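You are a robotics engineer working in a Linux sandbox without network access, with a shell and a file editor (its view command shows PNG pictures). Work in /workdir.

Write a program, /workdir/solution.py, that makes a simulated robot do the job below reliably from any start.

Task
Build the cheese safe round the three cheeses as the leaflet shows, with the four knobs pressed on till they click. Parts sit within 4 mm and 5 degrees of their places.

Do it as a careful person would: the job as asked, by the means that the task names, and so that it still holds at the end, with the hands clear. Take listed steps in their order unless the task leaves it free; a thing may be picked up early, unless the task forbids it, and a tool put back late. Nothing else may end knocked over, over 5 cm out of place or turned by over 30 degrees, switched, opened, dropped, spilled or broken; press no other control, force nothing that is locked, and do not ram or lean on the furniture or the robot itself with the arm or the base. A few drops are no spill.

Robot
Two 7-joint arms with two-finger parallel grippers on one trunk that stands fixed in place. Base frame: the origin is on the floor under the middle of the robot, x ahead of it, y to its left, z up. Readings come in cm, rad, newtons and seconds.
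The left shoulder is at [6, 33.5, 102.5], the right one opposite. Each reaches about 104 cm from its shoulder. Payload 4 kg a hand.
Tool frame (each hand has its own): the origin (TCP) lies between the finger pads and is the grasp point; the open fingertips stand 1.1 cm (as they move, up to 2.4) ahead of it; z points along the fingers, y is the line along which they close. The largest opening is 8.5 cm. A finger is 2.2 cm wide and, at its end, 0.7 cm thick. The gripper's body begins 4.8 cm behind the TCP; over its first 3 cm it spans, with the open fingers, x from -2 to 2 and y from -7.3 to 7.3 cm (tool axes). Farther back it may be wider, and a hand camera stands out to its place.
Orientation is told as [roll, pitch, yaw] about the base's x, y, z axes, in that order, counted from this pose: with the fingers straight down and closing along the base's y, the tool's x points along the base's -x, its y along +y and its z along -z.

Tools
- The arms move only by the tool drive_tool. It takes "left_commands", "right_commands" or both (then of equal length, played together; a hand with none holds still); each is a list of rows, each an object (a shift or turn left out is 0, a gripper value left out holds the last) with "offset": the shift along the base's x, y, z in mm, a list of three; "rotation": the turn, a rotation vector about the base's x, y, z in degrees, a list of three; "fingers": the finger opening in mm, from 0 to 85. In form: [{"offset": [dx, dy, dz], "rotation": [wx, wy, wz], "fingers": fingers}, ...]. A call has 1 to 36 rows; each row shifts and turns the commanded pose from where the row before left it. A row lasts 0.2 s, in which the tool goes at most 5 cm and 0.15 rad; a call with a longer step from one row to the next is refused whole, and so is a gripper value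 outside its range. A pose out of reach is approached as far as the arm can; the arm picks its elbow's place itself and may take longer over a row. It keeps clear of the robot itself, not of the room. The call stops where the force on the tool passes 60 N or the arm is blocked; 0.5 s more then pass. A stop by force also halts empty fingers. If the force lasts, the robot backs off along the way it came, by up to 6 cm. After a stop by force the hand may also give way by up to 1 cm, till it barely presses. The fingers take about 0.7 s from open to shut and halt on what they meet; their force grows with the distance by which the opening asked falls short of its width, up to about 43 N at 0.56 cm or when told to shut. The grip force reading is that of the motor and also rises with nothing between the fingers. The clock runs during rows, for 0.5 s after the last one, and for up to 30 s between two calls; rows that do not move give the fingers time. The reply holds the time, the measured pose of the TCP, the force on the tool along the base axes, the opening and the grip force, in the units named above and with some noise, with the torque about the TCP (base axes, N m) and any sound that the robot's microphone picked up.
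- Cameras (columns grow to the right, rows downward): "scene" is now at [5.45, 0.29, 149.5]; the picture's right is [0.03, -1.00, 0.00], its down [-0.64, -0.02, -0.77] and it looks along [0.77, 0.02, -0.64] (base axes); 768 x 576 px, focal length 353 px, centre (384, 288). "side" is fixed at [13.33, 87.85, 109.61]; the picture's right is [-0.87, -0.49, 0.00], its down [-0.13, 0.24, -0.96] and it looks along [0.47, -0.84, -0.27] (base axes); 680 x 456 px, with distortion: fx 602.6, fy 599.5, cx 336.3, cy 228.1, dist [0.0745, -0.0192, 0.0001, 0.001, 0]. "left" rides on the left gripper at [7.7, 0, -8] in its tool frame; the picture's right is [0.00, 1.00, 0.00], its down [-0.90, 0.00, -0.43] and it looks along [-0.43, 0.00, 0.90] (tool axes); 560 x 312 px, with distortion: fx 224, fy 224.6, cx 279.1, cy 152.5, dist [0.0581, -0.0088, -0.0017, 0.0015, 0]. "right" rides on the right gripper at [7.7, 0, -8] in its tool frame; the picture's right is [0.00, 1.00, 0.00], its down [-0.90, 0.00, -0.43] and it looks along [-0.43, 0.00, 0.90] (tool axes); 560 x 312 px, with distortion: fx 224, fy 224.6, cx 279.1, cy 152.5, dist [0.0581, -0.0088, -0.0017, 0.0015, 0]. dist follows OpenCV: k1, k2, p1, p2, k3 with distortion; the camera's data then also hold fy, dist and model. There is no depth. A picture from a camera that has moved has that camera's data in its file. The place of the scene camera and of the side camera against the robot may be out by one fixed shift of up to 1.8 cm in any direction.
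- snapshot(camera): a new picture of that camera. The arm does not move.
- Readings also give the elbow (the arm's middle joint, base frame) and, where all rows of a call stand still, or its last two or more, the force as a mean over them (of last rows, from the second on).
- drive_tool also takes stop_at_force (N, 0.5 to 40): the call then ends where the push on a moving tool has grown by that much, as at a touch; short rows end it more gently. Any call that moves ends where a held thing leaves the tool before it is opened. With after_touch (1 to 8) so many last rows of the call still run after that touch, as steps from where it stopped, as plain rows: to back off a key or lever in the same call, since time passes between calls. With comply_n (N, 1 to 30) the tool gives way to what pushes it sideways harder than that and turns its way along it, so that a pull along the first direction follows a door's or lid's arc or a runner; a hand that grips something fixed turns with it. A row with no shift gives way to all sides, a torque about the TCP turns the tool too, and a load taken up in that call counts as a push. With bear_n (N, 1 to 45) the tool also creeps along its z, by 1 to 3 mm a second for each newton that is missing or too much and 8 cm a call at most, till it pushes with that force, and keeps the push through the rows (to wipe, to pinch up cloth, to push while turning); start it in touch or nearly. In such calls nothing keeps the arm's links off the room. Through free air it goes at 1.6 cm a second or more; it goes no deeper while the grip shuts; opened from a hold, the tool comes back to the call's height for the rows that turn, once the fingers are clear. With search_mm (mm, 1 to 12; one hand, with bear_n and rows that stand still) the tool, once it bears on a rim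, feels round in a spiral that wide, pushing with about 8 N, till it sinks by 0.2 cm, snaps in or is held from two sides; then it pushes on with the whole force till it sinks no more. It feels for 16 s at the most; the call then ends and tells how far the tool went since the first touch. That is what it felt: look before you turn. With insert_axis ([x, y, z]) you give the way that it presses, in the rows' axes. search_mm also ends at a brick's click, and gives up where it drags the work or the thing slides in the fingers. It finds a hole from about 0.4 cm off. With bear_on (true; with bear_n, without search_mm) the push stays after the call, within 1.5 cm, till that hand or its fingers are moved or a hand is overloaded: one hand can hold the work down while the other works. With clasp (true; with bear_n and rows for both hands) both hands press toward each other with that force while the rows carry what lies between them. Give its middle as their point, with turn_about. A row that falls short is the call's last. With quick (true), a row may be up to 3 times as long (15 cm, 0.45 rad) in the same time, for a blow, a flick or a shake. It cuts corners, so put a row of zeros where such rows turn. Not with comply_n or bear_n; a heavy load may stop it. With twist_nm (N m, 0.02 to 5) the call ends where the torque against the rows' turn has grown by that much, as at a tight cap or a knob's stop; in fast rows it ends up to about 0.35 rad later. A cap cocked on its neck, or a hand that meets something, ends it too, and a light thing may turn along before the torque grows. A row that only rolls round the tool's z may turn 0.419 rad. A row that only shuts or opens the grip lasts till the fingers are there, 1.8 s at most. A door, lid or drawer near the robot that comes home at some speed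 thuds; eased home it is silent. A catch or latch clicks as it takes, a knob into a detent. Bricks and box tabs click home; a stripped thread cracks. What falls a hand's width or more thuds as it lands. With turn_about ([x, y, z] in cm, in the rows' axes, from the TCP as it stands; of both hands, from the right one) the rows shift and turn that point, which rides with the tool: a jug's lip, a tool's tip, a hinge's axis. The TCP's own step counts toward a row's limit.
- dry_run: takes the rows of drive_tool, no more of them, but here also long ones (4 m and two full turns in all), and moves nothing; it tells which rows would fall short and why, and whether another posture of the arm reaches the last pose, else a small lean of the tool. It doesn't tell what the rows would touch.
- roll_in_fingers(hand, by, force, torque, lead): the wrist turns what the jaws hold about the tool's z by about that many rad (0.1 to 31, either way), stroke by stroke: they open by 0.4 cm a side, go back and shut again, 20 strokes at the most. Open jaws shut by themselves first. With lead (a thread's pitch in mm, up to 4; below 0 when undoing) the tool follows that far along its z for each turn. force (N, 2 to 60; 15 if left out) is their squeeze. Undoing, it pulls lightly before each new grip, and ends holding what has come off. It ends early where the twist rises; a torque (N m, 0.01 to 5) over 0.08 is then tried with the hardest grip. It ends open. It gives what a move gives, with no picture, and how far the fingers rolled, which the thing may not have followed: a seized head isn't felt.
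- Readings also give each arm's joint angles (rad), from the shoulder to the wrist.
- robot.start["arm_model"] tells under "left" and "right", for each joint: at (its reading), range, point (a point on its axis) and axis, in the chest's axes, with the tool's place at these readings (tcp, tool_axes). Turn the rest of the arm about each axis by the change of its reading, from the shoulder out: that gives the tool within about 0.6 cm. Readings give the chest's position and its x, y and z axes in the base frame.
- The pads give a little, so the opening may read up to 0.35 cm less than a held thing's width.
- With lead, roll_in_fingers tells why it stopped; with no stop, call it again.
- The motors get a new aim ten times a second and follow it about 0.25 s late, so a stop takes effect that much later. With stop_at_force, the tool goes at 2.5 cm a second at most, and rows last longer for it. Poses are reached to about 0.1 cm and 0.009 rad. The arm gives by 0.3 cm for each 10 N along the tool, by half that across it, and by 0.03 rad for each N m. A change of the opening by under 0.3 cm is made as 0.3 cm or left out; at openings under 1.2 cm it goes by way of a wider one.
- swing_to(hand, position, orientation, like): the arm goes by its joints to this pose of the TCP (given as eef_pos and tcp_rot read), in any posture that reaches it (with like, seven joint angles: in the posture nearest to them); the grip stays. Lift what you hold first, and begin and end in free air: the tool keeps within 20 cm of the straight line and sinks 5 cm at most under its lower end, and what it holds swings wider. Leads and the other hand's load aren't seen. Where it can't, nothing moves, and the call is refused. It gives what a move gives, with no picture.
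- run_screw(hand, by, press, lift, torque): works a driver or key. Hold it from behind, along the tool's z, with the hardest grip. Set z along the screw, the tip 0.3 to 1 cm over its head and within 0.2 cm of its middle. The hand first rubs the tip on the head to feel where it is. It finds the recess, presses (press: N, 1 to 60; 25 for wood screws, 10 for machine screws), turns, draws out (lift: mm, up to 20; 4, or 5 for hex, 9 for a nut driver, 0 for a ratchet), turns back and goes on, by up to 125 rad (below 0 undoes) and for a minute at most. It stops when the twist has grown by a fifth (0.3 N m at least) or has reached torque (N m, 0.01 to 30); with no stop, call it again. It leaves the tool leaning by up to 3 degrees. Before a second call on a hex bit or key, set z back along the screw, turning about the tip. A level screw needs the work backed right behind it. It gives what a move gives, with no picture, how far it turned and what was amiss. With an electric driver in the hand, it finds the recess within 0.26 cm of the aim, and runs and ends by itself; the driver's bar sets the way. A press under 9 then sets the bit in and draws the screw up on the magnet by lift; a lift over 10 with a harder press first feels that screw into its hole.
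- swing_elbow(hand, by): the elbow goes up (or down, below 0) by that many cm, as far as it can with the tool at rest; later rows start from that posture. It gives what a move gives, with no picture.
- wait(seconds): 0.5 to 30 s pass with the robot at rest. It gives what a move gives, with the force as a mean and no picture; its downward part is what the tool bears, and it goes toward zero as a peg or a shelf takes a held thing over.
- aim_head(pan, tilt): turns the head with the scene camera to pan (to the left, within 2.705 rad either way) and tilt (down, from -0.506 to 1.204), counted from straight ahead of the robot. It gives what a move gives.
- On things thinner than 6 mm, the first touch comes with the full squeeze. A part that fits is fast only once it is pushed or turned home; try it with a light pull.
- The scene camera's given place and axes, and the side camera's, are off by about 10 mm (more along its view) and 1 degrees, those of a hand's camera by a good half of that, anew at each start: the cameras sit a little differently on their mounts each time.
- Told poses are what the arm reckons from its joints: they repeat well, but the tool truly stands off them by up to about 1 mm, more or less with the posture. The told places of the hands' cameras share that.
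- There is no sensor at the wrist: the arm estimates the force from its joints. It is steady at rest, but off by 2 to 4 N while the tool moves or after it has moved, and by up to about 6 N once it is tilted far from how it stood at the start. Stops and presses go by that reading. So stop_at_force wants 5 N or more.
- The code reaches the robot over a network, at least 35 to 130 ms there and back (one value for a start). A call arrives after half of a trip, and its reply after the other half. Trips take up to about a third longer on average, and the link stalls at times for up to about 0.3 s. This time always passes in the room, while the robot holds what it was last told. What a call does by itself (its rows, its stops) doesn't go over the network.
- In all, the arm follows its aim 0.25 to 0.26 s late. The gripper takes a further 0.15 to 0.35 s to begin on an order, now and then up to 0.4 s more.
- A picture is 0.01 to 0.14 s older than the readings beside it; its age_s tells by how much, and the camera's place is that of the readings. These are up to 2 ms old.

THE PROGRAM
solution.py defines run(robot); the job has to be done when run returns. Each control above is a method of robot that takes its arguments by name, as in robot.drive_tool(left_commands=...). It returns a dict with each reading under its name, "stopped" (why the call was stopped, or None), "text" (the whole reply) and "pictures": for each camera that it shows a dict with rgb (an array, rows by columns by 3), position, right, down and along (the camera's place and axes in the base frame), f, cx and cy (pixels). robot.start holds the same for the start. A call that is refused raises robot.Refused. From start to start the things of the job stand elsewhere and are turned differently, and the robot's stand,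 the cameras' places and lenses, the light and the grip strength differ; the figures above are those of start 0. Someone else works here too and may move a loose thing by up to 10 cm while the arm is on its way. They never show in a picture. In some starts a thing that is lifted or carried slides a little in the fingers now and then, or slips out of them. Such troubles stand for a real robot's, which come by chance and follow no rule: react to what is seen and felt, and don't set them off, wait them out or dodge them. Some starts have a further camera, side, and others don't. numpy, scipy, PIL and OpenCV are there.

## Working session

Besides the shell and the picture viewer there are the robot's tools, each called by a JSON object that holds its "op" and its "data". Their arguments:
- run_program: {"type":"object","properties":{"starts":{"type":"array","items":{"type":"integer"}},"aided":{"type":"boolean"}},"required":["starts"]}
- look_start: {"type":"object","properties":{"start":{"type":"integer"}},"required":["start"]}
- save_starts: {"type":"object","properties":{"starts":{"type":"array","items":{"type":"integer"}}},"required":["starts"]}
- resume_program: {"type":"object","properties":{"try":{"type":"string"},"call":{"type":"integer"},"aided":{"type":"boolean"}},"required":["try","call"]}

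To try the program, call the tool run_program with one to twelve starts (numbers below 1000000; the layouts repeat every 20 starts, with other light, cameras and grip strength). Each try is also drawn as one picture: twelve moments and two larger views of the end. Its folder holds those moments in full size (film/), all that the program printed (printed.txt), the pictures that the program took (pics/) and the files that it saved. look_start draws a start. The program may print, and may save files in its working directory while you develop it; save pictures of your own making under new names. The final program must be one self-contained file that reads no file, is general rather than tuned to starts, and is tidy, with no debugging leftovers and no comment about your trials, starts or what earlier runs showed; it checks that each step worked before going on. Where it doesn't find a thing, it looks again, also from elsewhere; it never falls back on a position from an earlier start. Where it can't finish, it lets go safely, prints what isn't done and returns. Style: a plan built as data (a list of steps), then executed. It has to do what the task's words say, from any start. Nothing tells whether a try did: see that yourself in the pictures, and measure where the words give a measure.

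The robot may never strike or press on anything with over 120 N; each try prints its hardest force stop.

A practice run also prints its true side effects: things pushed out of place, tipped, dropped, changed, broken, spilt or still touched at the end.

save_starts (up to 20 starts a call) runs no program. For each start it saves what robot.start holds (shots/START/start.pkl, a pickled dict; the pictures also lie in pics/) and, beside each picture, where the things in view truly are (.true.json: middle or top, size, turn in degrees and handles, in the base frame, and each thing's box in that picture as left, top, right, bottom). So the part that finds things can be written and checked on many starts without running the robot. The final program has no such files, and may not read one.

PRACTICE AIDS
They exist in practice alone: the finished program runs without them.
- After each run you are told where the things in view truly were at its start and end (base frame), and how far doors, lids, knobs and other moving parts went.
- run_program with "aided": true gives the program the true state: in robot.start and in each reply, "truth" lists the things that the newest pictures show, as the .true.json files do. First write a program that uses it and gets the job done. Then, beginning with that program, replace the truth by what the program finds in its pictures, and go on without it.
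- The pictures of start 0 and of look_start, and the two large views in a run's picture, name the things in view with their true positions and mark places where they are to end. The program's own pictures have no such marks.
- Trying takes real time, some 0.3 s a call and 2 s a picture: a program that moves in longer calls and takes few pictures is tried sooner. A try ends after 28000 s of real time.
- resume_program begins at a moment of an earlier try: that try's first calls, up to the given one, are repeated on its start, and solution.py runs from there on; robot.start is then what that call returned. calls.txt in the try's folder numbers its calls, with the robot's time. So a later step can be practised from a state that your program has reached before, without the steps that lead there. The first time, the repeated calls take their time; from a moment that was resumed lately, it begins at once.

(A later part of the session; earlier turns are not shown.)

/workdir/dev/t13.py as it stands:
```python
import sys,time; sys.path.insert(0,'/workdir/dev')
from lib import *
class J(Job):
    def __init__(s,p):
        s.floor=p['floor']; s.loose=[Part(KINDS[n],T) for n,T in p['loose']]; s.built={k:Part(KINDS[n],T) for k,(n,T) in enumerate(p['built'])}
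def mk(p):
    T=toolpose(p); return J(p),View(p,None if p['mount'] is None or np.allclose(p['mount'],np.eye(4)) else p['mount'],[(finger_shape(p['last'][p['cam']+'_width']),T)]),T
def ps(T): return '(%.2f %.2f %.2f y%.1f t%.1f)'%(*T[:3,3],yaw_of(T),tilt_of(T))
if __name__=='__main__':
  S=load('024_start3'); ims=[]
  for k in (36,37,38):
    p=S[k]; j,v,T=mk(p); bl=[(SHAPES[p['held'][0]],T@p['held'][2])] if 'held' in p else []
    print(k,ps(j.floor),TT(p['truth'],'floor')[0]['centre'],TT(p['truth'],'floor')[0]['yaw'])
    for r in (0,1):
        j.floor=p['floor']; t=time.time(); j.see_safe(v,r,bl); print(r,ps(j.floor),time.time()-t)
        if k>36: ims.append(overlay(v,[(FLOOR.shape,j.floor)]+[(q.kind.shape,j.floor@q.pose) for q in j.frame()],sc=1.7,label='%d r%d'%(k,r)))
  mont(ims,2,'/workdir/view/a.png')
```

```bash
cd /workdir; sed -n '/stand the back left/,$p' runs/059_start130/log.txt | cut -c1-220 | tail -90; grep -c SLIP runs/059*/log.txt; grep TROUBLE runs/059*/log.txt | cut -c1-200
```

```text
  p24 near post [-0.01 0.08 0.03 | 0.0 0.0 -0.5] 0.88 (44.41 -17.98 74.32 y-94.9 t0.3)
    #117 t193 r {'stop_at_force': 12} [44.47, -17.68, 85.31] F [1.0, 1.1, 0.8] w 4.0 0.0  
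  p25 twoview [-0.00 0.01 0.01 | 0.0 -0.0 0.2] 0.86 (44.43 -17.98 74.33 y-94.7 t0.2) last 0.87
    squeeze #123 0.000 -> w 2.20 F 23.9 [44.48, -17.67, 85.35]
    #127 t205 r  [58.85, 13.03, 103.0] F [1.0, 0.7, -0.7] w 0.0 19.3 stopped in row 4 (right hand): the held thing left the tool; the commanded pose is now the measured one {'heard': 'thud', 'stopped in row 4 (right hand
  TROUBLE Trouble('the right hand lost its part')
  SLIP back left post tool (58.84 13.02 103.00 y-178.5 t20.1) picked (44.43 -17.98 74.33 y-94.7 t0.2)
  TRUTH []
== stand the back left post  (call 137, 299 s real)
  choose (44.43 -17.98 74.33 y-94.7 t0.2) pick h-95 lean 20 pitch 0 -> h2 cost 4.2 seat
  p27 near post NONE 0.41 0.30 0.27 0.27 0.27
  p28 recognise post ['43,-34:0.85']
  p31 twoview [0.44 -0.02 0.48 | 3.7 19.2 0.2] 0.83 (43.32 -34.37 74.58 y84.6 t7.0) last 0.77
  p31 LYING ['(43.32 -34.37 74.58 y84.6 t7.0) slope 4.9']
  p32 hints ['knob 38,-29:0.89', 'post 45,-24:0.84', 'knob 39,-23:0.82', 'knob 38,-34:0.82', 'panel 52,-27:0.82', 'panel 94,-11:0.79', 'knob 39,-18:0.79', 'post 44,-35:0.79', 'panel 60,-28:0.77', 'post 45,-29:0.76', 'pan
  p33 recognise post ['44,-23:0.88', '43,-29:0.87', '43,-33:0.74', '44,-29:0.86']
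  p33 recognise knob ['37,-28:0.89', '37,-33:0.88', '38,-23:0.84', '38,-17:0.78']
  p33 recognise door ['62,-28:0.70']
  p33 recognise panel ['54,-27:0.80', '50,-26:0.77', '58,-27:0.76']
  p34 recognise post ['43,-29:0.90', '43,-34:0.83', '44,-23:0.79', '43,-34:0.82']
  p34 recognise knob ['37,-28:0.94', '37,-33:0.92', '38,-23:0.78', '38,-17:0.74']
  p34 recognise door []
  p34 recognise panel ['50,-27:0.88', '54,-27:0.87']
  p35 recognise door []
  p35 recognise panel []
  p36 recognise door ['62,-27:0.96']
  p36 recognise panel ['58,-27:0.89', '54,-29:0.60', '50,-27:0.93']
  p37 recognise door []
  p37 recognise panel ['58,-27:0.80']
  p38 recognise door ['62,-27:0.94']
  stock ['post(43.43 -34.29 75.67 y84.6', 'post(43.52 -28.52 84.33 y-96.1', 'post(43.99 -23.25 84.30 y-5.2', 'post(43.07 -33.69 84.33 y-5.0', 'knob(37.32 -27.86 75.48 y-0.0', 'knob(36.92 -33.05 75.44 y-0.0', 'knob(37.76 
  choose (43.48 -28.82 74.34 y-96.1 t1.7) pick h-96 lean 20 pitch 0 -> h2 cost 4.2 seat
  p39 near post [-0.17 -0.02 0.05 | 0.0 0.0 1.7] 0.85 (43.52 -28.28 74.39 y-94.4 t0.4)
    #194 t321 r {'stop_at_force': 12} [43.55, -28.06, 85.49] F [1.5, -0.4, 0.6] w 4.0 0.1  
  p40 twoview [-0.01 0.01 -0.01 | 0.0 -0.2 -0.7] 0.84 (43.53 -28.31 74.38 y-95.2 t0.2) last 0.84
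    squeeze #202 0.000 -> w 2.20 F 23.9 [43.54, -28.06, 85.48]
  p41 held [-0.11 0.06 -0.02 | 0.1 0.4 -0.1] 0.85 0.85
  p41 safe True (53.71 5.68 74.00 y1.7 t0.0) 0.85 0.85 0.85 0.85 0.85 []
  p42 held [-0.04 0.01 0.02 | -0.0 0.1 -0.1] 0.84 0.85
  p42 safe True (53.68 5.68 74.00 y1.7 t0.0) 0.89 0.89 0.89 0.89 0.89 []
    #217 t347 r {'stop_at_force': 8.0} [60.53, 13.14, 87.04] F [0.4, 1.2, -0.6] w 2.2 23.7  
    #218 t349 r {'stop_at_force': 8.0} [60.48, 13.17, 85.99] F [0.7, 1.3, 0.0] w 2.2 23.9  
  p43 safe True (53.71 5.68 74.00 y1.7 t0.0) 0.86 0.86 0.86 0.86 0.86 []
  p43 inspect [-0.01 0.01 -0.01 | 0.0 0.0 -1.0] 0.88
== stand the back right post  (call 224, 453 s real)
  choose (44.02 -23.25 74.30 y-5.2 t0.1) pick h-5 lean 0 pitch 0 -> h-88 cost 0.2 seat
  p44 near post [-0.05 0.01 0.03 | 0.0 0.0 0.4] 0.84 (43.94 -23.25 74.34 y-4.9 t0.1)
    #231 t369 r {'stop_at_force': 12} [43.91, -23.27, 85.08] F [0.1, -0.7, -0.3] w 3.95 0.0  
  p45 twoview [0.02 0.01 0.11 | 0.0 0.2 -0.4] 0.87 (43.92 -23.23 74.45 y-5.3 t0.3) last 0.90
    squeeze #237 0.000 -> w 2.20 F 23.9 [43.94, -23.28, 85.1]
  p46 held [-0.07 0.03 0.14 | 0.1 0.4 -0.1] 0.88 0.88
  p46 safe True (53.66 5.68 74.00 y1.7 t0.0) 0.89 0.89 0.89 0.89 0.89 []
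  p47 held [0.01 -0.01 -0.02 | -0.0 0.0 -0.0] 0.89 0.89
  p47 safe True (53.66 5.69 74.00 y1.6 t0.0) 0.88 0.88 0.88 0.88 0.88 []
    #254 t395 r {'stop_at_force': 8.0} [61.09, -1.3, 86.69] F [0.9, 0.6, -0.5] w 2.2 23.8  
    #255 t397 r {'stop_at_force': 8.0} [61.08, -1.36, 85.66] F [1.5, 1.5, 2.5] w 2.2 24.1  
  p48 safe True (53.65 5.71 74.00 y1.6 t0.0) 0.84 0.84 0.84 0.84 0.84 []
  p48 inspect [-0.08 -0.02 -0.04 | 0.0 0.0 1.2] 0.75
== stand the front left post  (call 261, 504 s real)
  choose (43.02 -33.85 74.33 y-5.0 t1.0) pick h-5 lean 0 pitch 0 -> h92 cost 0.2 seat
  p49 near post [-0.08 0.09 0.01 | 0.0 0.0 2.5] 0.83 (42.93 -33.64 74.34 y-2.6 t0.5)
    #268 t418 r {'stop_at_force': 12} [43.01, -33.61, 85.16] F [0.6, 0.3, 1.3] w 4.0 0.1  
  p50 twoview [0.03 0.02 0.09 | 0.3 -0.2 -2.6] 0.87 (42.99 -33.57 74.43 y-5.2 t0.2) last 0.90
    squeeze #275 0.000 -> w 2.20 F 23.6 [43.02, -33.6, 85.18]
  p51 held [-0.10 -0.02 0.39 | -0.0 0.4 -0.1] 0.63 0.86
  p52 held [-0.10 -0.03 0.37 | -0.0 0.3 -0.1] 0.60 0.84 2VIEWS
  p52 safe True (53.69 5.77 74.00 y1.4 t0.0) 0.83 0.83 0.82 0.82 0.82 []
    #290 t442 r {'hand': 'right', 'by': 2.547391821256838} [46.37, 11.42, 90.3] F [1.5, 0.3, -1.2] w 2.2 23.3  
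  p53 held [-0.04 0.01 0.36 | -0.0 -0.6 0.0] 0.63 0.82
  p54 held [-0.05 -0.01 0.36 | -0.0 -0.7 0.1] 0.58 0.79 2VIEWS
  p54 safe True (53.67 5.78 74.00 y1.5 t0.0) 0.84 0.84 0.84 0.84 0.84 []
  p55 held [0.03 0.01 -0.06 | 0.0 -0.2 -0.1] 0.80 0.84
  p55 safe True (53.77 5.73 74.00 y1.6 t0.0) 0.87 0.87 0.87 0.87 0.87 []
    #306 t460 r {'stop_at_force': 8.0} [46.4, 12.8, 87.4] F [0.1, 1.0, -0.5] w 2.2 23.3  
    #307 t462 r {'stop_at_force': 8.0} [46.35, 12.74, 86.23] F [-1.3, -0.5, 0.6] w 2.2 23.7  
  p56 safe True (53.75 5.74 74.00 y1.7 t0.0) 0.86 0.86 0.86 0.86 0.86 []
  p56 inspect [-0.05 0.01 -0.05 | 0.0 0.0 0.1] 0.87
== stand the front right post  (call 313, 613 s real)
  TROUBLE Trouble('there is no way to take the front right post to its place')
== stand the front right post  (call 317, 636 s real)
  TROUBLE Trouble('there is no way to take the front right post to its place')
== stand the front right post  (call 321, 647 s real)
  TROUBLE Trouble('there is no way to take the front right post to its place')
== stand the front right post  (call 325, 655 s real)
  TROUBLE Trouble('there is no way to take the front right post to its place')
== stand the front right post  (call 329, 663 s real)
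  TROUBLE Trouble('there is no way to take the front right post to its place')
== stand the front right post  (call 333, 671 s real)
  TROUBLE Trouble('there is no way to take the front right post to its place')
elbows 35.41 37.98 calls 340 real 682
runs/059_start1003/log.txt:0
runs/059_start130/log.txt:1
runs/059_start157/log.txt:0
runs/059_start455/log.txt:0
runs/059_start57/log.txt:0
runs/059_start600/log.txt:0
runs/059_start601/log.txt:0
runs/059_start602/log.txt:0
runs/059_start603/log.txt:0
runs/059_start604/log.txt:0
runs/059_start605/log.txt:2
runs/059_start606/log.txt:0
runs/059_start1003/log.txt:  TROUBLE Trouble('the gouda is not between the fingers')
runs/059_start130/log.txt:  TROUBLE Trouble('the right hand lost its part')
runs/059_start130/log.txt:  TROUBLE Trouble('there is no way to take the front right post to its place')
runs/059_start130/log.txt:  TROUBLE Trouble('there is no way to take the front right post to its place')
runs/059_start130/log.txt:  TROUBLE Trouble('there is no way to take the front right post to its place')
runs/059_start130/log.txt:  TROUBLE Trouble('there is no way to take the front right post to its place')
runs/059_start130/log.txt:  TROUBLE Trouble('there is no way to take the front right post to its place')
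runs/059_start130/log.txt:  TROUBLE Trouble('there is no way to take the front right post to its place')
runs/059_start602/log.txt:  TROUBLE Trouble('the knob is not between the fingers')
runs/059_start604/log.txt:  TROUBLE Trouble('the knob is not between the fingers')
runs/059_start605/log.txt:  TROUBLE Trouble('the right hand lost its part')
runs/059_start605/log.txt:  TROUBLE Trouble('the right hand lost its part')
```

View /workdir/runs/059_start130/film.png

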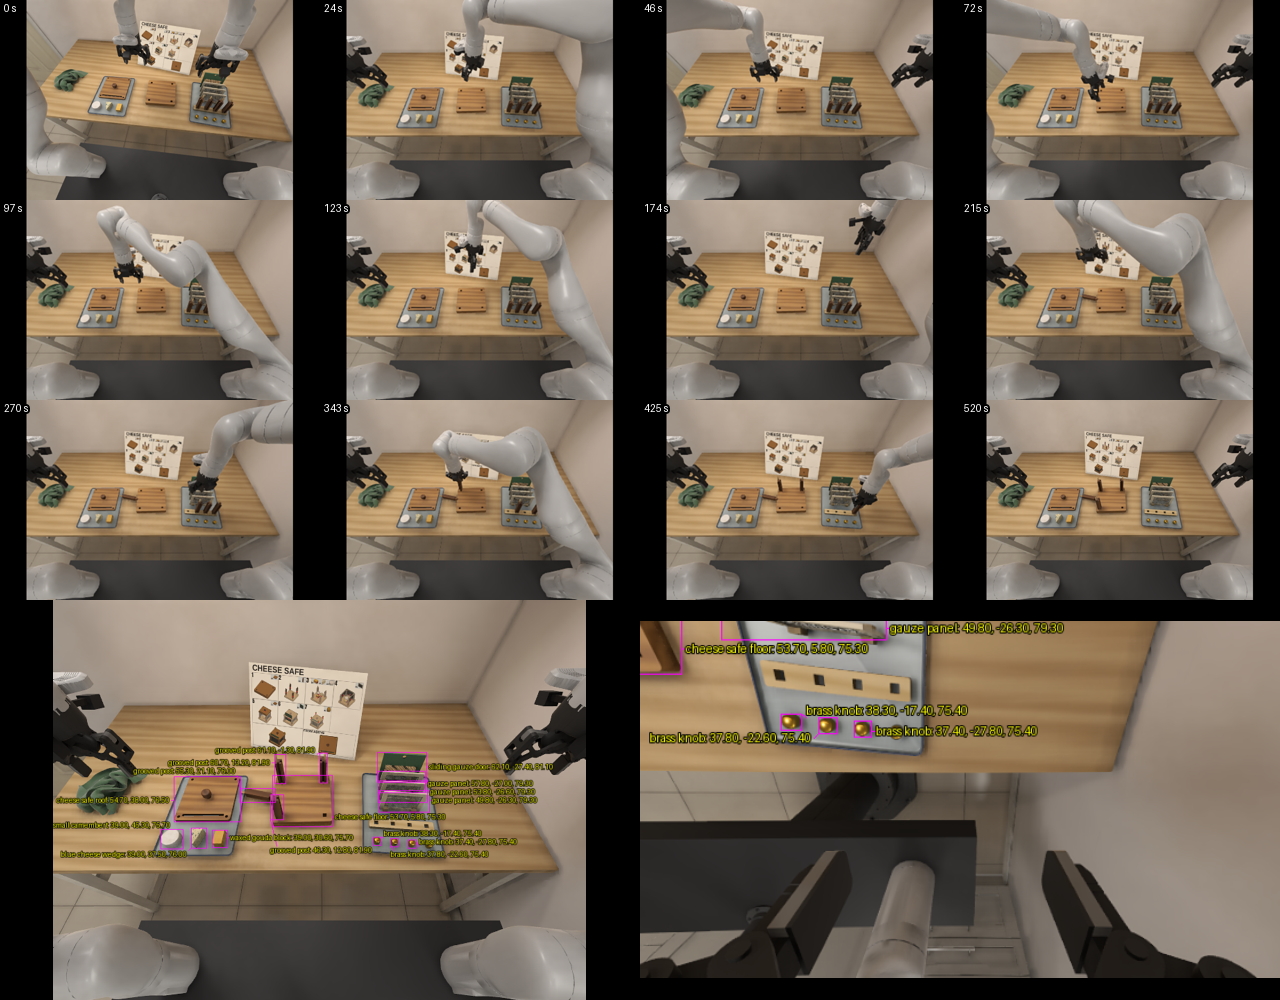

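```bash
cd /workdir; cat dev/src/d_vision.py
```

```text
# ---------------------------------------------------------------- seeing

EDGE_ERROR = 0.5    # pixels
FAINT_EDGE = 0.02   # change per pixel, as a share of the brightness
BEARINGS = 12       # the edge directions that the search tells apart

# The bounds of log(red / green), log(green / blue) and log(brightness / that of the wood in view).
COLOURS = {"dark": ((-9, -9, -9), (9, 9, -0.7)),
           "oak": ((0.2, 0.33, -0.6), (0.45, 0.7, 0.3)),
           "walnut": ((0.19, 0.13, -2.6), (1.0, 0.9, -0.38)),
           "beech": ((0.08, 0.22, -0.7), (0.28, 0.55, 0.45)),
           "ivory": ((0.0, 0.04, 0.15), (0.13, 0.26, 1.0)),
           "green": ((-1.5, -0.1, -2.5), (-0.11, 1.5, 0.1)),
           "brass": ((0.0, 0.75, -1.3), (0.6, 9, 0.4)),
           "white": ((0.0, 0.0, 0.12), (0.12, 0.13, 1.0)),
           "cream": ((-0.03, 0.14, -0.03), (0.14, 0.42, 0.9)),
           "yellow": ((0.0, 0.55, -0.2), (0.36, 1.4, 0.7))}
TABLE_TONE = (0.215, 0.355)     # the first two of these for the table's wood, seen without a colour cast


def sample(image, pixels, outside=0):
    return cv2.remap(image, pixels.astype(np.float32), None, cv2.INTER_LINEAR, borderValue=(outside,) * 3)


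def plain_tones(image):
    smooth = cv2.GaussianBlur(image.astype(np.float32), (0, 0), 0.6) + 4
    red, green, blue = np.log(smooth).transpose(2, 0, 1)
    return np.dstack([red - green, green - blue, np.log(smooth.mean(2))])


def cast_of(image):
    """A camera's colour cast, from a picture in which the table is most of what is bright and yellowish."""
    tones = plain_tones(image).reshape(-1, 3)
    bright = tones[tones[:, 2] >= np.percentile(tones[:, 2], 40)]
    table = bright[bright[:, 1] >= np.percentile(bright[:, 1], (5, 95)).mean()]
    return np.percentile(table[:, :2], 40, axis=0) - TABLE_TONE


def without_cast(image, cast):
    """What is overexposed stays white."""
    gains = np.exp([-cast[0], 0, cast[1]])
    return np.minimum(image * gains / gains.min(), 255)


def tones_of(image):
    """Each pixel in the terms of COLOURS."""
    tones = plain_tones(image)
    wood = (tones[..., 0] > 0.08) & (tones[..., 1] > 0.28) & (tones[..., 2] > np.percentile(tones[..., 2], 30))
    tones[..., 2] -= min(np.median(tones[..., 2][wood]) if wood.any() else 5.0, 5.2)
    return tones


def edginess_of(image):
    """For each direction and pixel, how clearly an edge runs there, from 0 to 1."""
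    smooth = cv2.GaussianBlur(image, (0, 0), 0.7)
    faint = 1.5 * FAINT_EDGE * (np.linalg.norm(cv2.blur(smooth, (5, 5)), axis=2) + 60)
    dx, dy = (cv2.Sobel(smooth, -1, k, 1 - k, scale=1 / 8) for k in (1, 0))
    xx, xy, yy = (cv2.GaussianBlur((a * b).sum(2), (0, 0), 0.8) for a, b in ((dx, dx), (dx, dy), (dy, dy)))
    angles = np.arange(BEARINGS, dtype=np.float32)[:, None, None] * 2 * np.pi / BEARINGS
    return np.maximum((xx - yy) * np.cos(angles) + 2 * xy * np.sin(angles), 0) / (xx + yy + faint ** 2)


class View:
    """One picture and its camera. `blockers` are the (shape, pose) pairs that may hide things.

    Without a calibrated mount the view is rough: things may seem to stand higher or lower than they do.
    """

    def __init__(self, picture, mount=None, fingers=()):
        self.image = picture["rgb"].astype(np.float32)
        self.size = np.array(self.image.shape[1::-1])
        self.told = shift(*picture["position"])
        self.told[:3, :3] = np.array([picture["right"], picture["down"], picture["along"]]).T
        self.rough = mount is None
        self.camera = self.told if self.rough else self.told @ mount
        self.focal = np.array([picture["f"], picture.get("fy", picture["f"])])
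        self.centre = np.array([picture["cx"], picture["cy"]])
        self.distortion = picture.get("dist", np.zeros(5))
        self.fingers = self.blockers = list(fingers)
        self.tones, self.edginess = tones_of(self.image), edginess_of(self.image)

    @property
    def eye(self):
        return self.camera[:3, 3]

    def among(self, blockers):
        """The same view, with more things in it that may hide a shape."""
        view = copy.copy(self)
        view.blockers = self.blockers + list(blockers)
        return view

    def from_hand(self):
        """The same view in the frame of the tool that carries the camera."""
        view, (fingers, tool) = copy.copy(self), self.fingers[0]
        view.camera = inverse(tool) @ self.camera
        view.fingers = view.blockers = [(fingers, np.eye(4))]
        return view

    def project(self, points, camera=None):
        camera = self.camera if camera is None else camera
        local = (points - camera[:3, 3]) @ camera[:3, :3]
        depth = np.maximum(local[..., 2], 1e-3)
        x, y = local[..., 0] / depth, local[..., 1] / depth
        k1, k2, p1, p2, _ = self.distortion
        r2 = np.minimum(x * x + y * y, 3.0)
        swell = 1 + r2 * (k1 + k2 * r2)
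        return np.stack([x * swell + 2 * p1 * x * y + p2 * (r2 + 2 * x * x),
                         y * swell + 2 * p2 * x * y + p1 * (r2 + 2 * y * y)], -1) * self.focal + self.centre

    def unhidden(self, shape, pose, points):
        """Which of a shape's own points neither it nor anything else hides."""
        clear = ~shape.hides(apply(inverse(pose), self.eye), points, -0.02)
        for other, place in self.blockers:
            local = inverse(place)
            clear &= ~other.hides(apply(local, self.eye), apply(local @ pose, points), 0.12)
        return clear

    def edges(self, shape, pose):
        """The visible edge points of a shape, their pixels and the normals there."""
        points, directions = shape.edges(apply(inverse(pose), self.eye))
        pixels = self.project(apply(pose, points))
        run = self.project(apply(pose, points + 0.05 * directions)) - pixels
        keep = self.unhidden(shape, pose, points) & ((pixels > 3) & (pixels < self.size - 4)).all(1)
        return points[keep], pixels[keep], unit(run[keep]) @ np.array([[0, 1.0], [-1, 0]])

    def likeness(self, colour, points):
        """How well the picture has this colour at these points, from 0 to 1."""
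        tones = sample(self.tones, self.project(points), outside=99)
        low, high = COLOURS[colour]
        beyond = (tones - np.clip(tones, low, high)) / (0.05, 0.07, 0.15)
        likeness = np.exp(-0.5 * (beyond ** 2).sum(-1))
        for shape, pose in self.fingers:
            alike, local = likeness > 0.05, inverse(pose)
            likeness[alike] *= ~shape.hides(apply(local, self.eye), apply(local, points[alike]), 0)
        return likeness


class Marks:
    """Where the edges of a shape were found in a view, within `reach` pixels of a pose."""

    def __init__(self, view, shape, pose, reach):
        self.view = view
        self.points, pixels, self.normals = view.edges(shape, pose)
        self.tried = len(pixels)
        offsets, found = self.trace(pixels, reach) if self.tried else (np.zeros(0), np.zeros(0, bool))
        self.places = ((pixels * self.normals).sum(1) + offsets)[found]
        self.points, self.normals = self.points[found], self.normals[found]

    def trace(self, pixels, reach):
        steps = np.arange(-reach - 1.5, reach + 1.6, 0.5)
        across = pixels[:, None] + steps[:, None] * self.normals[:, None]
        sideways = self.normals[:, None, ::-1] * (1, -1)
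        colours = sum(sample(self.view.image, across + k * sideways) for k in (-1, 0, 1)) / 3
        slope = np.linalg.norm(colours[:, 4:] - colours[:, :-4], axis=2) / 2
        before, here, after = slope[:, :-2], slope[:, 1:-1], slope[:, 2:]
        steps = steps[3:-3]
        crests = np.where((here >= before) & (here > after), here, 0)
        chosen = (crests * np.exp(-(steps / reach) ** 2)).argmax(1)
        before, here, after, crest = (a[np.arange(len(chosen)), chosen] for a in (before, here, after, crests))
        between = 0.25 * (before - after) / np.minimum(before - 2 * here + after, -1e-6)
        brightness = np.linalg.norm(colours, axis=2).mean(1) + 60
        return steps[chosen] + np.clip(between, -0.5, 0.5), crest > FAINT_EDGE * brightness

    def errors(self, pose, camera=None):
        pixels = self.view.project(apply(pose, self.points), camera)
        return ((pixels * self.normals).sum(1) - self.places) / EDGE_ERROR


@dataclass
class Sighting:
    pose: np.ndarray
    support: float      # the share of the expected edges that were found


def best(sightings):
    return max(sightings, key=lambda seen: seen.support)


def fit(views, shape, pose, spread, pivot=None, reaches=(4, 3, 2, 2)):
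    """Moves a shape onto the edges in the views, by about `spread` in the pivot's frame."""
    pivot = pose if pivot is None else pivot
    local = inverse(pivot) @ pose
    total = np.zeros(6)
    for reach in reaches:
        marks = [Marks(view, shape, pivot @ nudge(total) @ local, reach) for view in views]
        errors = lambda six: np.concatenate([m.errors(pivot @ nudge(six) @ local) for m in marks])
        if sum(len(m.places) for m in marks) < 8:
            return Sighting(pose, 0.0)
        total = solve(errors, spread, start=total)
    support = np.exp(-errors(total) ** 2 / 4).sum() / sum(m.tried for m in marks)
    return Sighting(pivot @ nudge(total) @ local, support)


def best_fit(views, shape, poses, spread, pivot=None):
    """Fits from each pose, then from beside the best so far, which may have caught on the wrong edges."""
    seen = best(fit(views, shape, pose, spread, pivot) for pose in poses)
    for axis, sign in itertools.product((5, 0, 1, 2), (0.6, -0.6)):
        if spread[axis] > 0.15:
            about = seen.pose if pivot is None else pivot
            beside = about @ nudge(sign * np.eye(6)[axis] * spread) @ inverse(about) @ seen.pose
            other = fit(views, shape, beside, spread, pivot)
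            seen = other if other.support > seen.support + 0.01 else seen
    return seen


def colour_match(view, shape, pose):
    def share(colour, points, present=True):
        likeness = view.likeness(colour, apply(pose, points)[None]).mean()
        return likeness if present else 1 - 0.5 * likeness

    telltales = [0.5 + 0.5 * share(*patch) for patch in shape.telltales if view.unhidden(shape, pose, patch[1]).all()]
    return np.prod([share(*patch) for patch in shape.patches]) ** (1 / len(shape.patches)) * np.prod(telltales)


def in_frame(view, shape, pose):
    """The share of a shape's edges that lies inside the picture."""
    pixels = view.project(apply(pose, shape.edges(apply(inverse(pose), view.eye))[0]))
    return ((pixels > 3) & (pixels < view.size - 4)).all(1).mean()


def search(view, shape, centre, radius, attitudes, count):
    """The likeliest rough poses of a shape that rests in one of the attitudes near the centre."""
    distance = np.linalg.norm(view.eye - centre)
    step = 1.5 * distance / view.focal[0]
    inner = int(radius / step)
    rim = int(max(np.linalg.norm(points, axis=1).max() for _, points, _ in shape.patches) / step) + 1
    ticks = np.arange(-inner - rim, inner + rim + 1) * step
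    grid = np.dstack(np.meshgrid(ticks, ticks, 0, indexing="ij")) + centre

    @cache
    def plan(colour, height):
        return view.likeness(colour, grid + (0, 0, height))

    span, found = 2 * inner + 1, []
    for attitude in attitudes:
        colours = 1
        for colour, points, present in shape.patches:
            share = 0
            for x, y, z in apply(attitude, points):
                i, j = rim + round(x / step), rim + round(y / step)
                share += plan(colour, round(z, 1))[i:i + span, j:j + span] / len(points)
            colours *= np.maximum(share if present else 1 - 0.5 * share, 0) ** (1 / len(shape.patches))
        likely = colours > max(0.5, 0.7 * colours.max())
        places, colours = grid[rim:-rim, rim:-rim][likely], colours[likely]
        tiles = np.round((places - centre)[:, :2] / (0.25 * distance)) @ (1, 1000)
        for tile in np.unique(tiles):
            here = places[tiles == tile]
            scores = edge_match(view, shape, attitude, here) * colours[tiles == tile]
            found += [(scores[k], shift(*here[k]) @ attitude) for k in peaks(scores, here, count)]
    poses = []
    for score, pose in sorted(found, key=lambda entry: -entry[0]):
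        if score > 0.1 and all(apart(pose, p) > 1 or np.trace(pose.T[:3, :3] @ p[:3, :3]) < 2.99 for p in poses):
            poses.append(pose)
            if len(poses) == count:
                break
    return poses


def edge_match(view, shape, attitude, places):
    """How well a shape's edges lie on the picture's, at each of some places near each other."""
    points, _, normals = view.edges(shape, shift(*places.mean(0)) @ attitude)
    if len(points) < 8:
        return np.zeros(len(places))
    some = slice(None, None, len(points) // 70 + 1)
    pixels = view.project(places[:, None] + apply(attitude, points[some]))
    column, row = np.clip(pixels.round().astype(int), 0, view.size - 1).transpose(2, 0, 1)
    bearing = np.round(np.arctan2(normals[some, 1], normals[some, 0]) / np.pi * BEARINGS).astype(int) % BEARINGS
    return view.edginess[bearing, row, column].mean(1)


def peaks(scores, places, count):
    """The indices of the highest scores that lie apart from each other."""
    scores = scores.copy()
    while count and scores.max() > 0:
        top = scores.argmax()
        scores[np.linalg.norm(places - places[top], axis=1) < 1] = 0
        count -= 1
        yield top


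def overlaps(shape, pose, others):
    """Whether a shape would stand in the place of one of the other (shape, pose) pairs."""
    points = apply(pose, np.concatenate([points for _, points, present in shape.patches if present]))
    return any(other.holds(apply(inverse(place), points), 0.35) for other, place in others)


def judge(view, kind, pose):
    """Fits a part that stands about there, and scores it by its edges and colours."""
    shape = kind.shape
    seen = fit([view], shape, pose, kind.doubt, shift(*apply(pose, shape.patches[0][1]).mean(0)), (3, 2, 2))
    seen.support *= np.sqrt(colour_match(view, shape, seen.pose)) * min(1, in_frame(view, shape, seen.pose) / 0.85)
    return seen


def detect(view, kind, centre, radius, count=1, guesses=(), attitudes=None):
    """Searches, fits and ranks: the best distinct sightings of a kind of part."""
    attitudes = attitudes or kind.attitudes()
    poses = [*guesses, *search(view, kind.shape, np.asarray(centre, float), radius, attitudes, 8 * count + 12)]
    distinct = []
    for seen in sorted((judge(view, kind, pose) for pose in poses), key=lambda s: -s.support):
        if len(distinct) < count and not overlaps(kind.shape, seen.pose, [(kind.shape, s.pose) for s in distinct]):
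            beside = [at_level(kind.handle(seen.pose), centre[2]) @ shift(*way)
                      for way in np.r_[circle(0.3, count=4), circle(0.7, count=4)]]
            distinct.append(best([seen] + [judge(view, kind, pose) for pose in beside]))
    return distinct


def calibrate(views, shape, poses):
    """How a hand's camera truly sits on its mount, and the pose of the level shape that the views show."""
    marks = [Marks(view, shape, pose, 2) for view, pose in zip(views, poses)]
    guess = shift(*np.mean([pose[:2, 3] for pose in poses], 0), TABLE) @ turn(z=yaw_of(poses[0]))

    def errors(x):
        return np.concatenate([m.errors(shift(*x[12 + 3 * k:15 + 3 * k]) @ guess @ nudge(x[6:12]),
                                        m.view.told @ nudge(x[:6])) for k, m in enumerate(marks)])

    spread = np.array([0.6, 0.6, 1.2] + [0.7] * 3 + [2, 2, 0.05, 0, 0, 3] + [0.025] * (3 * len(views)))
    x = solve(errors, spread, start=solve(lambda x: errors(x) / 30, spread * 30), rounds=8)
    return nudge(x[:6]), guess @ nudge(x[6:12]), abs(x[12:]).max()
```

```bash
cd /workdir; grep -H "SLIP" runs/0[345]*/log.txt | sed 's#runs/##; s#/log.txt:##' | cut -c1-150; cat dev/p1.py | head -40
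```

```text
030_start12  SLIP front left knob tool (38.85 -24.94 91.20 y-89.7 t0.3) picked (38.95 -24.94 74.35 y-0.0 t0.0)
030_start13  SLIP back panel tool (55.78 -29.88 87.77 y-82.9 t0.1) picked (55.78 -29.94 74.42 y7.1 t0.1)
030_start6  SLIP back right knob tool (40.41 -46.20 91.20 y-90.2 t0.5) picked (40.46 -46.20 74.36 y-0.0 t0.0)
037_start12  SLIP roof tool (54.84 34.37 93.16 y-99.7 t0.2) picked (54.82 34.43 74.52 y-9.6 t0.0)
037_start16  SLIP door tool (73.61 -30.20 91.26 y-89.4 t0.2) picked (72.83 -30.12 74.56 y0.9 t3.5)
037_start6  SLIP back left knob tool (38.19 -39.76 93.84 y89.8 t0.2) picked (38.24 -39.80 74.55 y-0.0 t0.0)
042_start41  SLIP right panel tool (58.40 -32.78 87.67 y-90.6 t0.5) picked (58.34 -32.81 74.37 y-0.5 t0.4)
042_start57  SLIP back right knob tool (33.50 -36.07 92.26 y45.0 t9.4) picked (33.21 -36.31 74.49 y-0.0 t0.0)
044_start42  SLIP right panel tool (69.40 -28.74 87.80 y-90.4 t0.3) picked (69.38 -28.81 74.42 y-0.4 t0.1)
044_start55  SLIP back panel tool (64.33 -29.02 87.86 y-101.0 t5.1) picked (64.26 -28.62 74.46 y-11.2 t1.2)
044_start55  SLIP back left knob tool (49.75 -18.08 94.93 y-179.6 t10.3) picked (50.07 -18.08 74.47 y-0.0 t0.0)
044_start59  SLIP back panel tool (65.01 -30.64 87.97 y-89.9 t15.2) picked (65.27 -30.43 74.33 y-0.0 t1.5)
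045_start42  SLIP right panel tool (69.35 -28.72 87.85 y-90.5 t0.4) picked (69.39 -28.81 74.43 y-0.5 t0.1)
046_start69  SLIP front left knob tool (37.65 -39.01 95.73 y180.0 t0.4) picked (37.69 -39.03 74.47 y-0.0 t0.0)
049_start121  SLIP right panel tool (58.24 -32.74 87.67 y-90.4 t3.2) picked (58.26 -32.64 74.47 y-0.7 t0.5)
049_start122  SLIP right panel tool (69.12 -28.78 101.03 y-90.3 t2.9) picked (69.18 -28.64 74.56 y-0.4 t1.1)
049_start130  SLIP front right knob tool (36.86 -32.96 89.25 y-180.0 t0.2) picked (36.88 -33.01 74.32 y-0.0 t0.0)
050_start134  SLIP camembert tool (40.05 34.34 94.79 y44.9 t0.2) picked (40.10 34.35 74.40 y-0.0 t0.0)
050_start157  SLIP front right knob tool (33.99 -39.02 88.48 y-74.9 t0.3) picked (35.25 -47.32 74.42 y-0.0 t0.0)
050_start157  SLIP front right knob tool (36.70 -38.17 79.10 y179.8 t0.3) picked (36.73 -38.13 74.25 y-0.0 t0.0)
057_start1003  SLIP front left post tool (47.42 -43.53 101.15 y101.0 t0.4) picked (47.41 -43.56 74.39 y10.6 t0.2)
058_start1003  SLIP front right post tool (47.57 -11.13 102.70 y147.3 t0.1) picked (50.05 -9.26 76.60 y-55.2 t0.2)
058_start1003  SLIP roof tool (55.15 26.47 93.90 y83.3 t0.2) picked (55.08 26.40 74.40 y-6.7 t0.0)
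059_start130  SLIP back left post tool (58.84 13.02 103.00 y-178.5 t20.1) picked (44.43 -17.98 74.33 y-94.7 t0.2)
059_start605  SLIP back panel tool (50.24 -29.57 87.70 y99.9 t0.0) picked (50.34 -29.74 74.56 y9.9 t1.0)
059_start605  SLIP right panel tool (46.65 -30.27 87.81 y99.5 t0.1) picked (46.60 -30.40 74.58 y9.9 t1.2)
from t13 import *
S=load('057_start1003'); ims=[]
V={}
for k in (39,40,41,42,52,53,59,60,61):
    p=S[k]; j,v,T=mk(p); j.loose=[q for q in mk(S[46])[0].loose if not(q.kind is POST and (k>50 or q.pose[0,3]<40))]; V[k]=(j,v)
for k,(j,v) in V.items():
    t=time.time(); f=j.recognise(v,LYING_POST,np.array((46,-38,TRAY)),24)
    print(k,'%.1f s'%(time.time()-t),[(ps(s.pose),round(s.support,2)) for s in f])
    for rough in f:
        middle = rough.pose @ shift(POST_MIDDLE, 0, LYING_POST.hold); sight = unit(v.eye - middle[:3, 3]); t=time.time()
        starts = [shift(*nearer * sight) @ middle @ turn(y=slope) @ inverse(middle) @ rough.pose for nearer in np.arange(-1, 3.1, 0.5) for slope in range(-12, 13, 6)]
        views=[V[n][1].among(j.bodies()) for n in ((k,40,41,42) if k<50 else (k,59,60,61))]
        s=best_fit(views, LYING_POST.shape, starts, LYING_POST.doubt * (1, 1, 5, 1, 1, 1), middle); print('     ->',ps(s.pose),'slope %.1f'%slope_of(s.pose),round(s.support,2),'%.1f s'%(time.time()-t))
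```

```bash
cd /workdir; cat dev/src/b_shapes.py | sed -n 1,141p; grep -n "kind.hand\|\.hand" dev/src/*.py dev/hooks.py | cut -c1-170
```

```text
# ---------------------------------------------------------------- what the parts look like

def oblong(x, y, centre=(0, 0)):
    return np.array([(x, y), (-x, y), (-x, -y), (x, -y)]) / 2 + centre


def circle(radius, centre=(0, 0), count=24):
    angles = np.linspace(0, 2 * np.pi, count, endpoint=False)
    return radius * np.c_[np.cos(angles), np.sin(angles)] + centre


def rounded(side, radius):
    arcs = circle(radius, count=16)
    return np.array([corner + arcs[(4 * k + n) % 16]
                     for k, corner in enumerate(oblong(side - 2 * radius, side - 2 * radius))
                     for n in range(5)])


def at_height(outline, z):
    return np.c_[outline, np.full(len(outline), z)]


def along(path, step):
    """Evenly spaced points on a path, off its corners, and the path's direction at each."""
    legs = np.diff(path, axis=0)
    ends = np.r_[0, np.cumsum(np.linalg.norm(legs, axis=1))]
    count = max(1, round(ends[-1] / step))
    places = (np.arange(count) + 0.5) * ends[-1] / count
    leg = np.searchsorted(ends, places) - 1
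    return path[leg] + unit(legs[leg]) * (places - ends[leg])[:, None], unit(legs[leg])


class Shape:
    """Convex bodies that hide what lies behind them, with the edges and colours that they show."""

    def __init__(self, step=0.5):
        self.step, self.height = step, 0.0
        self.faces, self.clouds, self.lines, self.patches, self.telltales = [], [], [], [], []

    def body(self, corners):
        self.height = max(self.height, corners[:, 2].max())
        self.faces.append(np.unique(ConvexHull(corners).equations.round(5), axis=0))
        return self

    def block(self, outline, bottom, top):
        return self.body(np.r_[at_height(outline, bottom), at_height(outline, top)])

    def line(self, a, b, step=None):
        self.lines.append(along(np.array([a, b], float), step or self.step))
        return self

    def polygon(self, corners, step=None):
        for a, b in zip(corners, np.roll(corners, -1, 0)):
            self.line(a, b, step)
        return self

    def curve(self, path, step=None):
        self.lines.append(along(np.r_[path, path[:1]], step or self.step))
        return self

    def uprights(self, outline, bottom, top, step=None):
        for x, y in outline:
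            self.line((x, y, bottom), (x, y, top), step)
        return self

    def prism(self, outline, bottom, top):
        self.block(outline, bottom, top).uprights(outline, bottom, top)
        return self.polygon(at_height(outline, top)).polygon(at_height(outline, bottom))

    def turned(self, profile, centre=(0, 0), step=None):
        """A round body from its (radius, height) rings; its edge is its outline as seen."""
        rings = lambda count: np.concatenate([at_height(circle(r, centre, count), z) for r, z in profile])
        self.clouds.append((rings(36), step or self.step))
        return self.body(rings(12))

    def patch(self, colour, points, present=True):
        """Points where a colour shows, or where it must have ended."""
        self.patches.append((colour, np.asarray(points, float), present))
        return self

    def telltale(self, colour, points):
        """A patch that may be hidden, but where it isn't, tells a true pose from one that looks much like it."""
        self.telltales.append((colour, np.asarray(points, float)))
        return self

    def moved(self, pose):
        """The same shape in another attitude."""
        shape = Shape(self.step)
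        shape.faces = [faces @ inverse(pose) for faces in self.faces]
        shape.clouds = [(apply(pose, cloud), step) for cloud, step in self.clouds]
        shape.lines = [(apply(pose, points), directions @ pose[:3, :3].T) for points, directions in self.lines]
        shape.patches = [(colour, apply(pose, points), present) for colour, points, present in self.patches]
        shape.height = max(cloud[:, 2].max() for cloud, _ in shape.clouds)
        return shape

    def edges(self, eye):
        """Points on the edges, and their directions, for an eye in the shape's own frame."""
        lines = list(self.lines)
        for cloud, step in self.clouds:
            ahead = unit(cloud.mean(0) - eye)
            sideways = np.linalg.svd(ahead[None])[2][1:]
            flat = (cloud - eye) @ sideways.T / ((cloud - eye) @ ahead)[:, None]
            ring = cv2.convexHull(flat.astype(np.float32), returnPoints=False)[:, 0]
            lines.append(along(cloud[np.r_[ring, ring[0]]], step))
        return tuple(np.concatenate(column) for column in zip(*lines))

    def hides(self, eye, points, margin):
        """Which points the bodies, grown by the margin, hide from the eye."""
        hidden = np.zeros(len(points), bool)
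        for faces in self.faces:
            height = faces[:, :3] @ eye + faces[:, 3] - margin
            rate = (points - eye) @ faces[:, :3].T
            crossing = -height / np.where(abs(rate) < 1e-9, 1e-9, rate)
            enters = np.where(rate < 0, crossing, 0).max(1)
            leaves = np.where(rate >= 0, crossing, 1).min(1)
            hidden |= enters < np.minimum(leaves, 1)
        return hidden

    def holds(self, points, margin):
        """Whether any of the points lies within the margin of a body."""
        return any(((points @ faces[:, :3].T + faces[:, 3]).max(1) < margin).any() for faces in self.faces)


class Assembly:
    """Shapes fixed to each other. The last flat one among them lends its colours to a search."""

    def __init__(self, members):
        self.members = members
        shape, pose = max(members, key=lambda member: ("oak" in (p[0] for p in member[0].patches), member[1][2, 3]))
        self.patches = [(colour, apply(pose, points), present) for colour, points, present in shape.patches]

    def edges(self, eye):
        found = [(shape.edges(apply(inverse(pose), eye)), pose) for shape, pose in self.members]
        return (np.concatenate([apply(pose, points) for (points, _), pose in found]),
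                np.concatenate([directions @ pose[:3, :3].T for (_, directions), pose in found]))

    def hides(self, eye, points, margin):
        return np.any([shape.hides(apply(inverse(pose), eye), apply(inverse(pose), points), margin)
                       for shape, pose in self.members], 0)

dev/src/c_parts.py:206:        off = inverse(self.handle(place)) @ self.handle(seen)
dev/src/d_vision.py:303:            beside = [at_level(kind.handle(seen.pose), centre[2]) @ shift(*way)
dev/src/f_job.py:101:        guess = at_level(part.kind.handle(part.pose), part.ground)
dev/src/f_job.py:235:        guess = at_level(kind.handle(pose), TRAY)
dev/src/f_job.py:237:        supports = sorted(seen.support for seen in again if apart(kind.handle(seen.pose), guess) < 0.9)[-2:]
dev/src/f_job.py:253:                yield kind.handle(seen.pose)
dev/src/f_job.py:258:        self.loose = [p for p in self.loose if p.kind.hand != side or p.kind is LYING_POST]
dev/src/f_job.py:259:        kinds = [kind for kind in PARTS if kind.hand == side and self.missing(kind)]
dev/src/f_job.py:280:        arm, place = self.use(KNOB.hand), shift(*knob.pose[:2, 3], knob.ground)
dev/src/f_job.py:290:        arm, floor = self.use(POST.hand), (FLOOR.shape, self.floor)
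dev/src/f_job.py:307:        arm, rough = self.use(GOUDA.hand), Part(GOUDA, place, place[2, 3])
dev/src/f_job.py:350:        return self.kind.handle(self.part.pose) @ turn(y=pitch) @ shift(z=-self.kind.hold) @ self.grip
dev/src/f_job.py:427:            low, arm = floor @ seat @ grip, self.arms[kind.hand]
dev/src/f_job.py:468:        arm = self.arms[grasp.kind.hand]
dev/src/f_job.py:478:            part, kind, arm = grasp.part, grasp.kind, self.arms[grasp.kind.hand]
dev/src/f_job.py:565:        arm = self.use(sought.hand)
dev/src/f_job.py:570:                self.take_stock(sought.hand, [self.vacant[sought.name]] if sought.name in self.vacant else [])
dev/src/f_job.py:598:        part, kind, arm, tool = grasp.part, grasp.kind, self.arms[grasp.kind.hand], grasp.tool
dev/src/f_job.py:612:        seen = best_fit([earlier, view], kind.shape, [part.pose], spread, kind.handle(part.pose))
dev/src/f_job.py:622:        kind, arm = grasp.kind, self.arms[grasp.kind.hand]
dev/src/f_job.py:657:        arm = self.use(grasp.kind.hand)
dev/src/f_job.py:690:        arm = self.arms[grasp.kind.hand]
dev/src/f_job.py:704:        self.arms[grasp.kind.hand].travel(goal, self.carry_height(inverse(grasp.in_hand)) + 2.2)
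dev/src/f_job.py:708:        kind, arm = grasp.kind, self.arms[grasp.kind.hand]
dev/src/f_job.py:736:        arm = self.arms[grasp.kind.hand]
dev/src/f_job.py:746:        kind, arm = grasp.kind, self.arms[grasp.kind.hand]
dev/src/f_job.py:772:        arm, tool = self.arms[grasp.kind.hand], place @ inverse(grasp.in_hand)
dev/src/f_job.py:786:        kind, arm = grasp.kind, self.arms[grasp.kind.hand]
dev/src/f_job.py:794:        kind, arm = part.kind, self.use(part.kind.hand)
dev/src/f_job.py:847:        arm = self.arms[KNOB.hand]
dev/src/f_job.py:875:                if self.held and self.held.kind.hand == arm.side:
dev/hooks.py:50:_wrap(Job,'take_stock',lambda s,r,side,*a: log('  stock',[x.kind.name+ps(x.kind.handle(x.pose))[:-6] for x in s.loose if x.kind.hand==side]))
dev/hooks.py:53:    if c==['approach']: log('  p%d'%_ST['pic'],'near',part.kind.name,*([six(inverse(part.kind.handle(part.pose))@part.kind.handle(r[0].pose)),'%.2f'%r[0].
dev/hooks.py:54:    if c==['inspect']: log('  p%d'%_ST['pic'],'inspect',*([six(inverse(part.kind.handle(part.pose))@part.kind.handle(r[0].pose)),'%.2f'%r[0].support] if r
```

```bash
cd /workdir/dev; cat ed.py; cat x_miss.py; cat x_one.py; cat build.py; grep -n "Grasp(" src/*.py *.py | cut -c1-140
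```

```text
def sub(p,*pairs):
    p='/workdir/dev/'+p if not p.startswith('/') else p
    s=open(p).read()
    for a,b in pairs:
        assert s.count(a)==1,(p,a,s.count(a))
        s=s.replace(a,b)
    open(p,'w').write(s)
# practice harness: the first try of each pane is mis-aimed
PLAN[:]=PLAN[:[s.what for s in PLAN].index('slide in the door')+1]
_lower=Job.lower; _done=set()
def _lw(self,grasp,seated):
    if grasp.kind.face and grasp.name not in _done:
        _done.add(grasp.name); S=self.floor@grasp.seat; m=_MISS[grasp.name]; log('  INJECT',m)
        seated=S@shift(*m)@inverse(S)@seated
    r=_lower(self,grasp,seated); log('  lower ->',r); return r
Job.lower=_lw
_i0=Job.__init__
def _i1(self,robot):
    _i0(self,robot); PLAN[:]=PLAN[:1]
Job.__init__=_i1
"""build.py [final] [resume RUN STEP] [extra.py ...]"""
import glob,sys,pickle,base64
args=sys.argv[1:]
s='\n\n'.join(open(f).read().strip('\n')+'\n' for f in sorted(glob.glob('/workdir/dev/src/*.py')))
if 'final' not in args:
    s+=open('/workdir/dev/hooks.py').read()
    if 'resume' in args:
        k=args.index('resume'); run,step=args[k+1:k+3]; del args[k:k+3]
        folder=sorted(glob.glob(f'/workdir/runs/{run}*'))[0]
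        st=[x for x in pickle.load(open(folder+'/states.pkl','rb')) if step.split('#')[0] in x['what']][int((step+'#0').split('#')[1])]
        print(folder.split('/')[-1],'call',st['n'],st['what'])
        s+='\n_ST["resume"]=pickle.loads(__import__("base64").b64decode(%r))\n'%base64.b64encode(pickle.dumps(st))
    for f in args: s+='\n'+open(f).read()
open('/workdir/solution.py','w').write(s); compile(s,'solution.py','exec'); print(len(s.splitlines()),'lines')
src/f_job.py:503:        return [Grasp(name, part, kind.grip(heading, lean), SEATS[name][1] @ turn(z=way), "seat", pitch,
src/f_job.py:516:        return [Grasp(name, part, grip, spot @ turn(z=way) @ tipped, "tip up", cost=cost)
src/f_job.py:533:                ideas.append(Grasp(name, post, grip, place, "move", cost=cost + abs(off) + abs(lean) / 5))
src/f_job.py:544:                ideas.append(Grasp(name, knob, kind.grip(heading, 0), place, "move", cost=cost + askew * lying))
p3.py:10:        g=Grasp(name,part,grip,shift(*spot,FLOOR_HEIGHT)@turn(y=-90)@shift(z=-1.1),'tip up')
r2.py:9:        j,v,T=mk(p); g=Grasp('roof',Part(ROOF,np.eye(4)),np.eye(4),np.eye(4),in_hand=p['held'][1],as_taken=p['grasp'][0])
r3.py:2:S=load('046_start69'); p=S[112]; j,v,T=mk(p); g=Grasp('roof',Part(ROOF,np.eye(4)),np.eye(4),np.eye(4),in_hand=p['held'][1],as_taken=
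r4.py:4:    S=load(run); p=S[k]; j,v,T=mk(p); g=Grasp('roof',Part(ROOF,np.eye(4)),np.eye(4),np.eye(4),in_hand=p['held'][1],as_taken=p['grasp
r5.py:4:    S=load(run); p=S[k]; j,v,T=mk(p); g=Grasp('roof',Part(ROOF,np.eye(4)),np.eye(4),np.eye(4),in_hand=p['held'][1],as_taken=p['grasp
t23.py:14:        g=Grasp('',Part(K,np.eye(4)),None,None,in_hand=ih,as_taken=ih); t0=time.time(); r=g.seen_in([v])
t39.py:17:        g=Grasp(n,Part(kind,tool),tool,tool); g.in_hand=g.pads@shift(dx,0,dz)@turn(y=a)@inverse(g.pads)@taken
t44.py:12:    g=Grasp(n,Part(kind,tool),tool,tool); pads=tool@g.pads; pane=tool@taken
x_hem.py:16:        part=_do(job,part,lambda k,n:[Grasp(n,k,k.kind.grip(h,l),spot()@turn(z=w)@shift(z=1.35)@turn(y=72 if rep else -72)@shift
x_hem.py:19:    part=_do(job,part,lambda k,n:[Grasp(n,k,shift(z=tipz-(k.kind.hold-k.kind.bite))@k.kind.grip(h,0),inverse(job.floor)@job.rack
```

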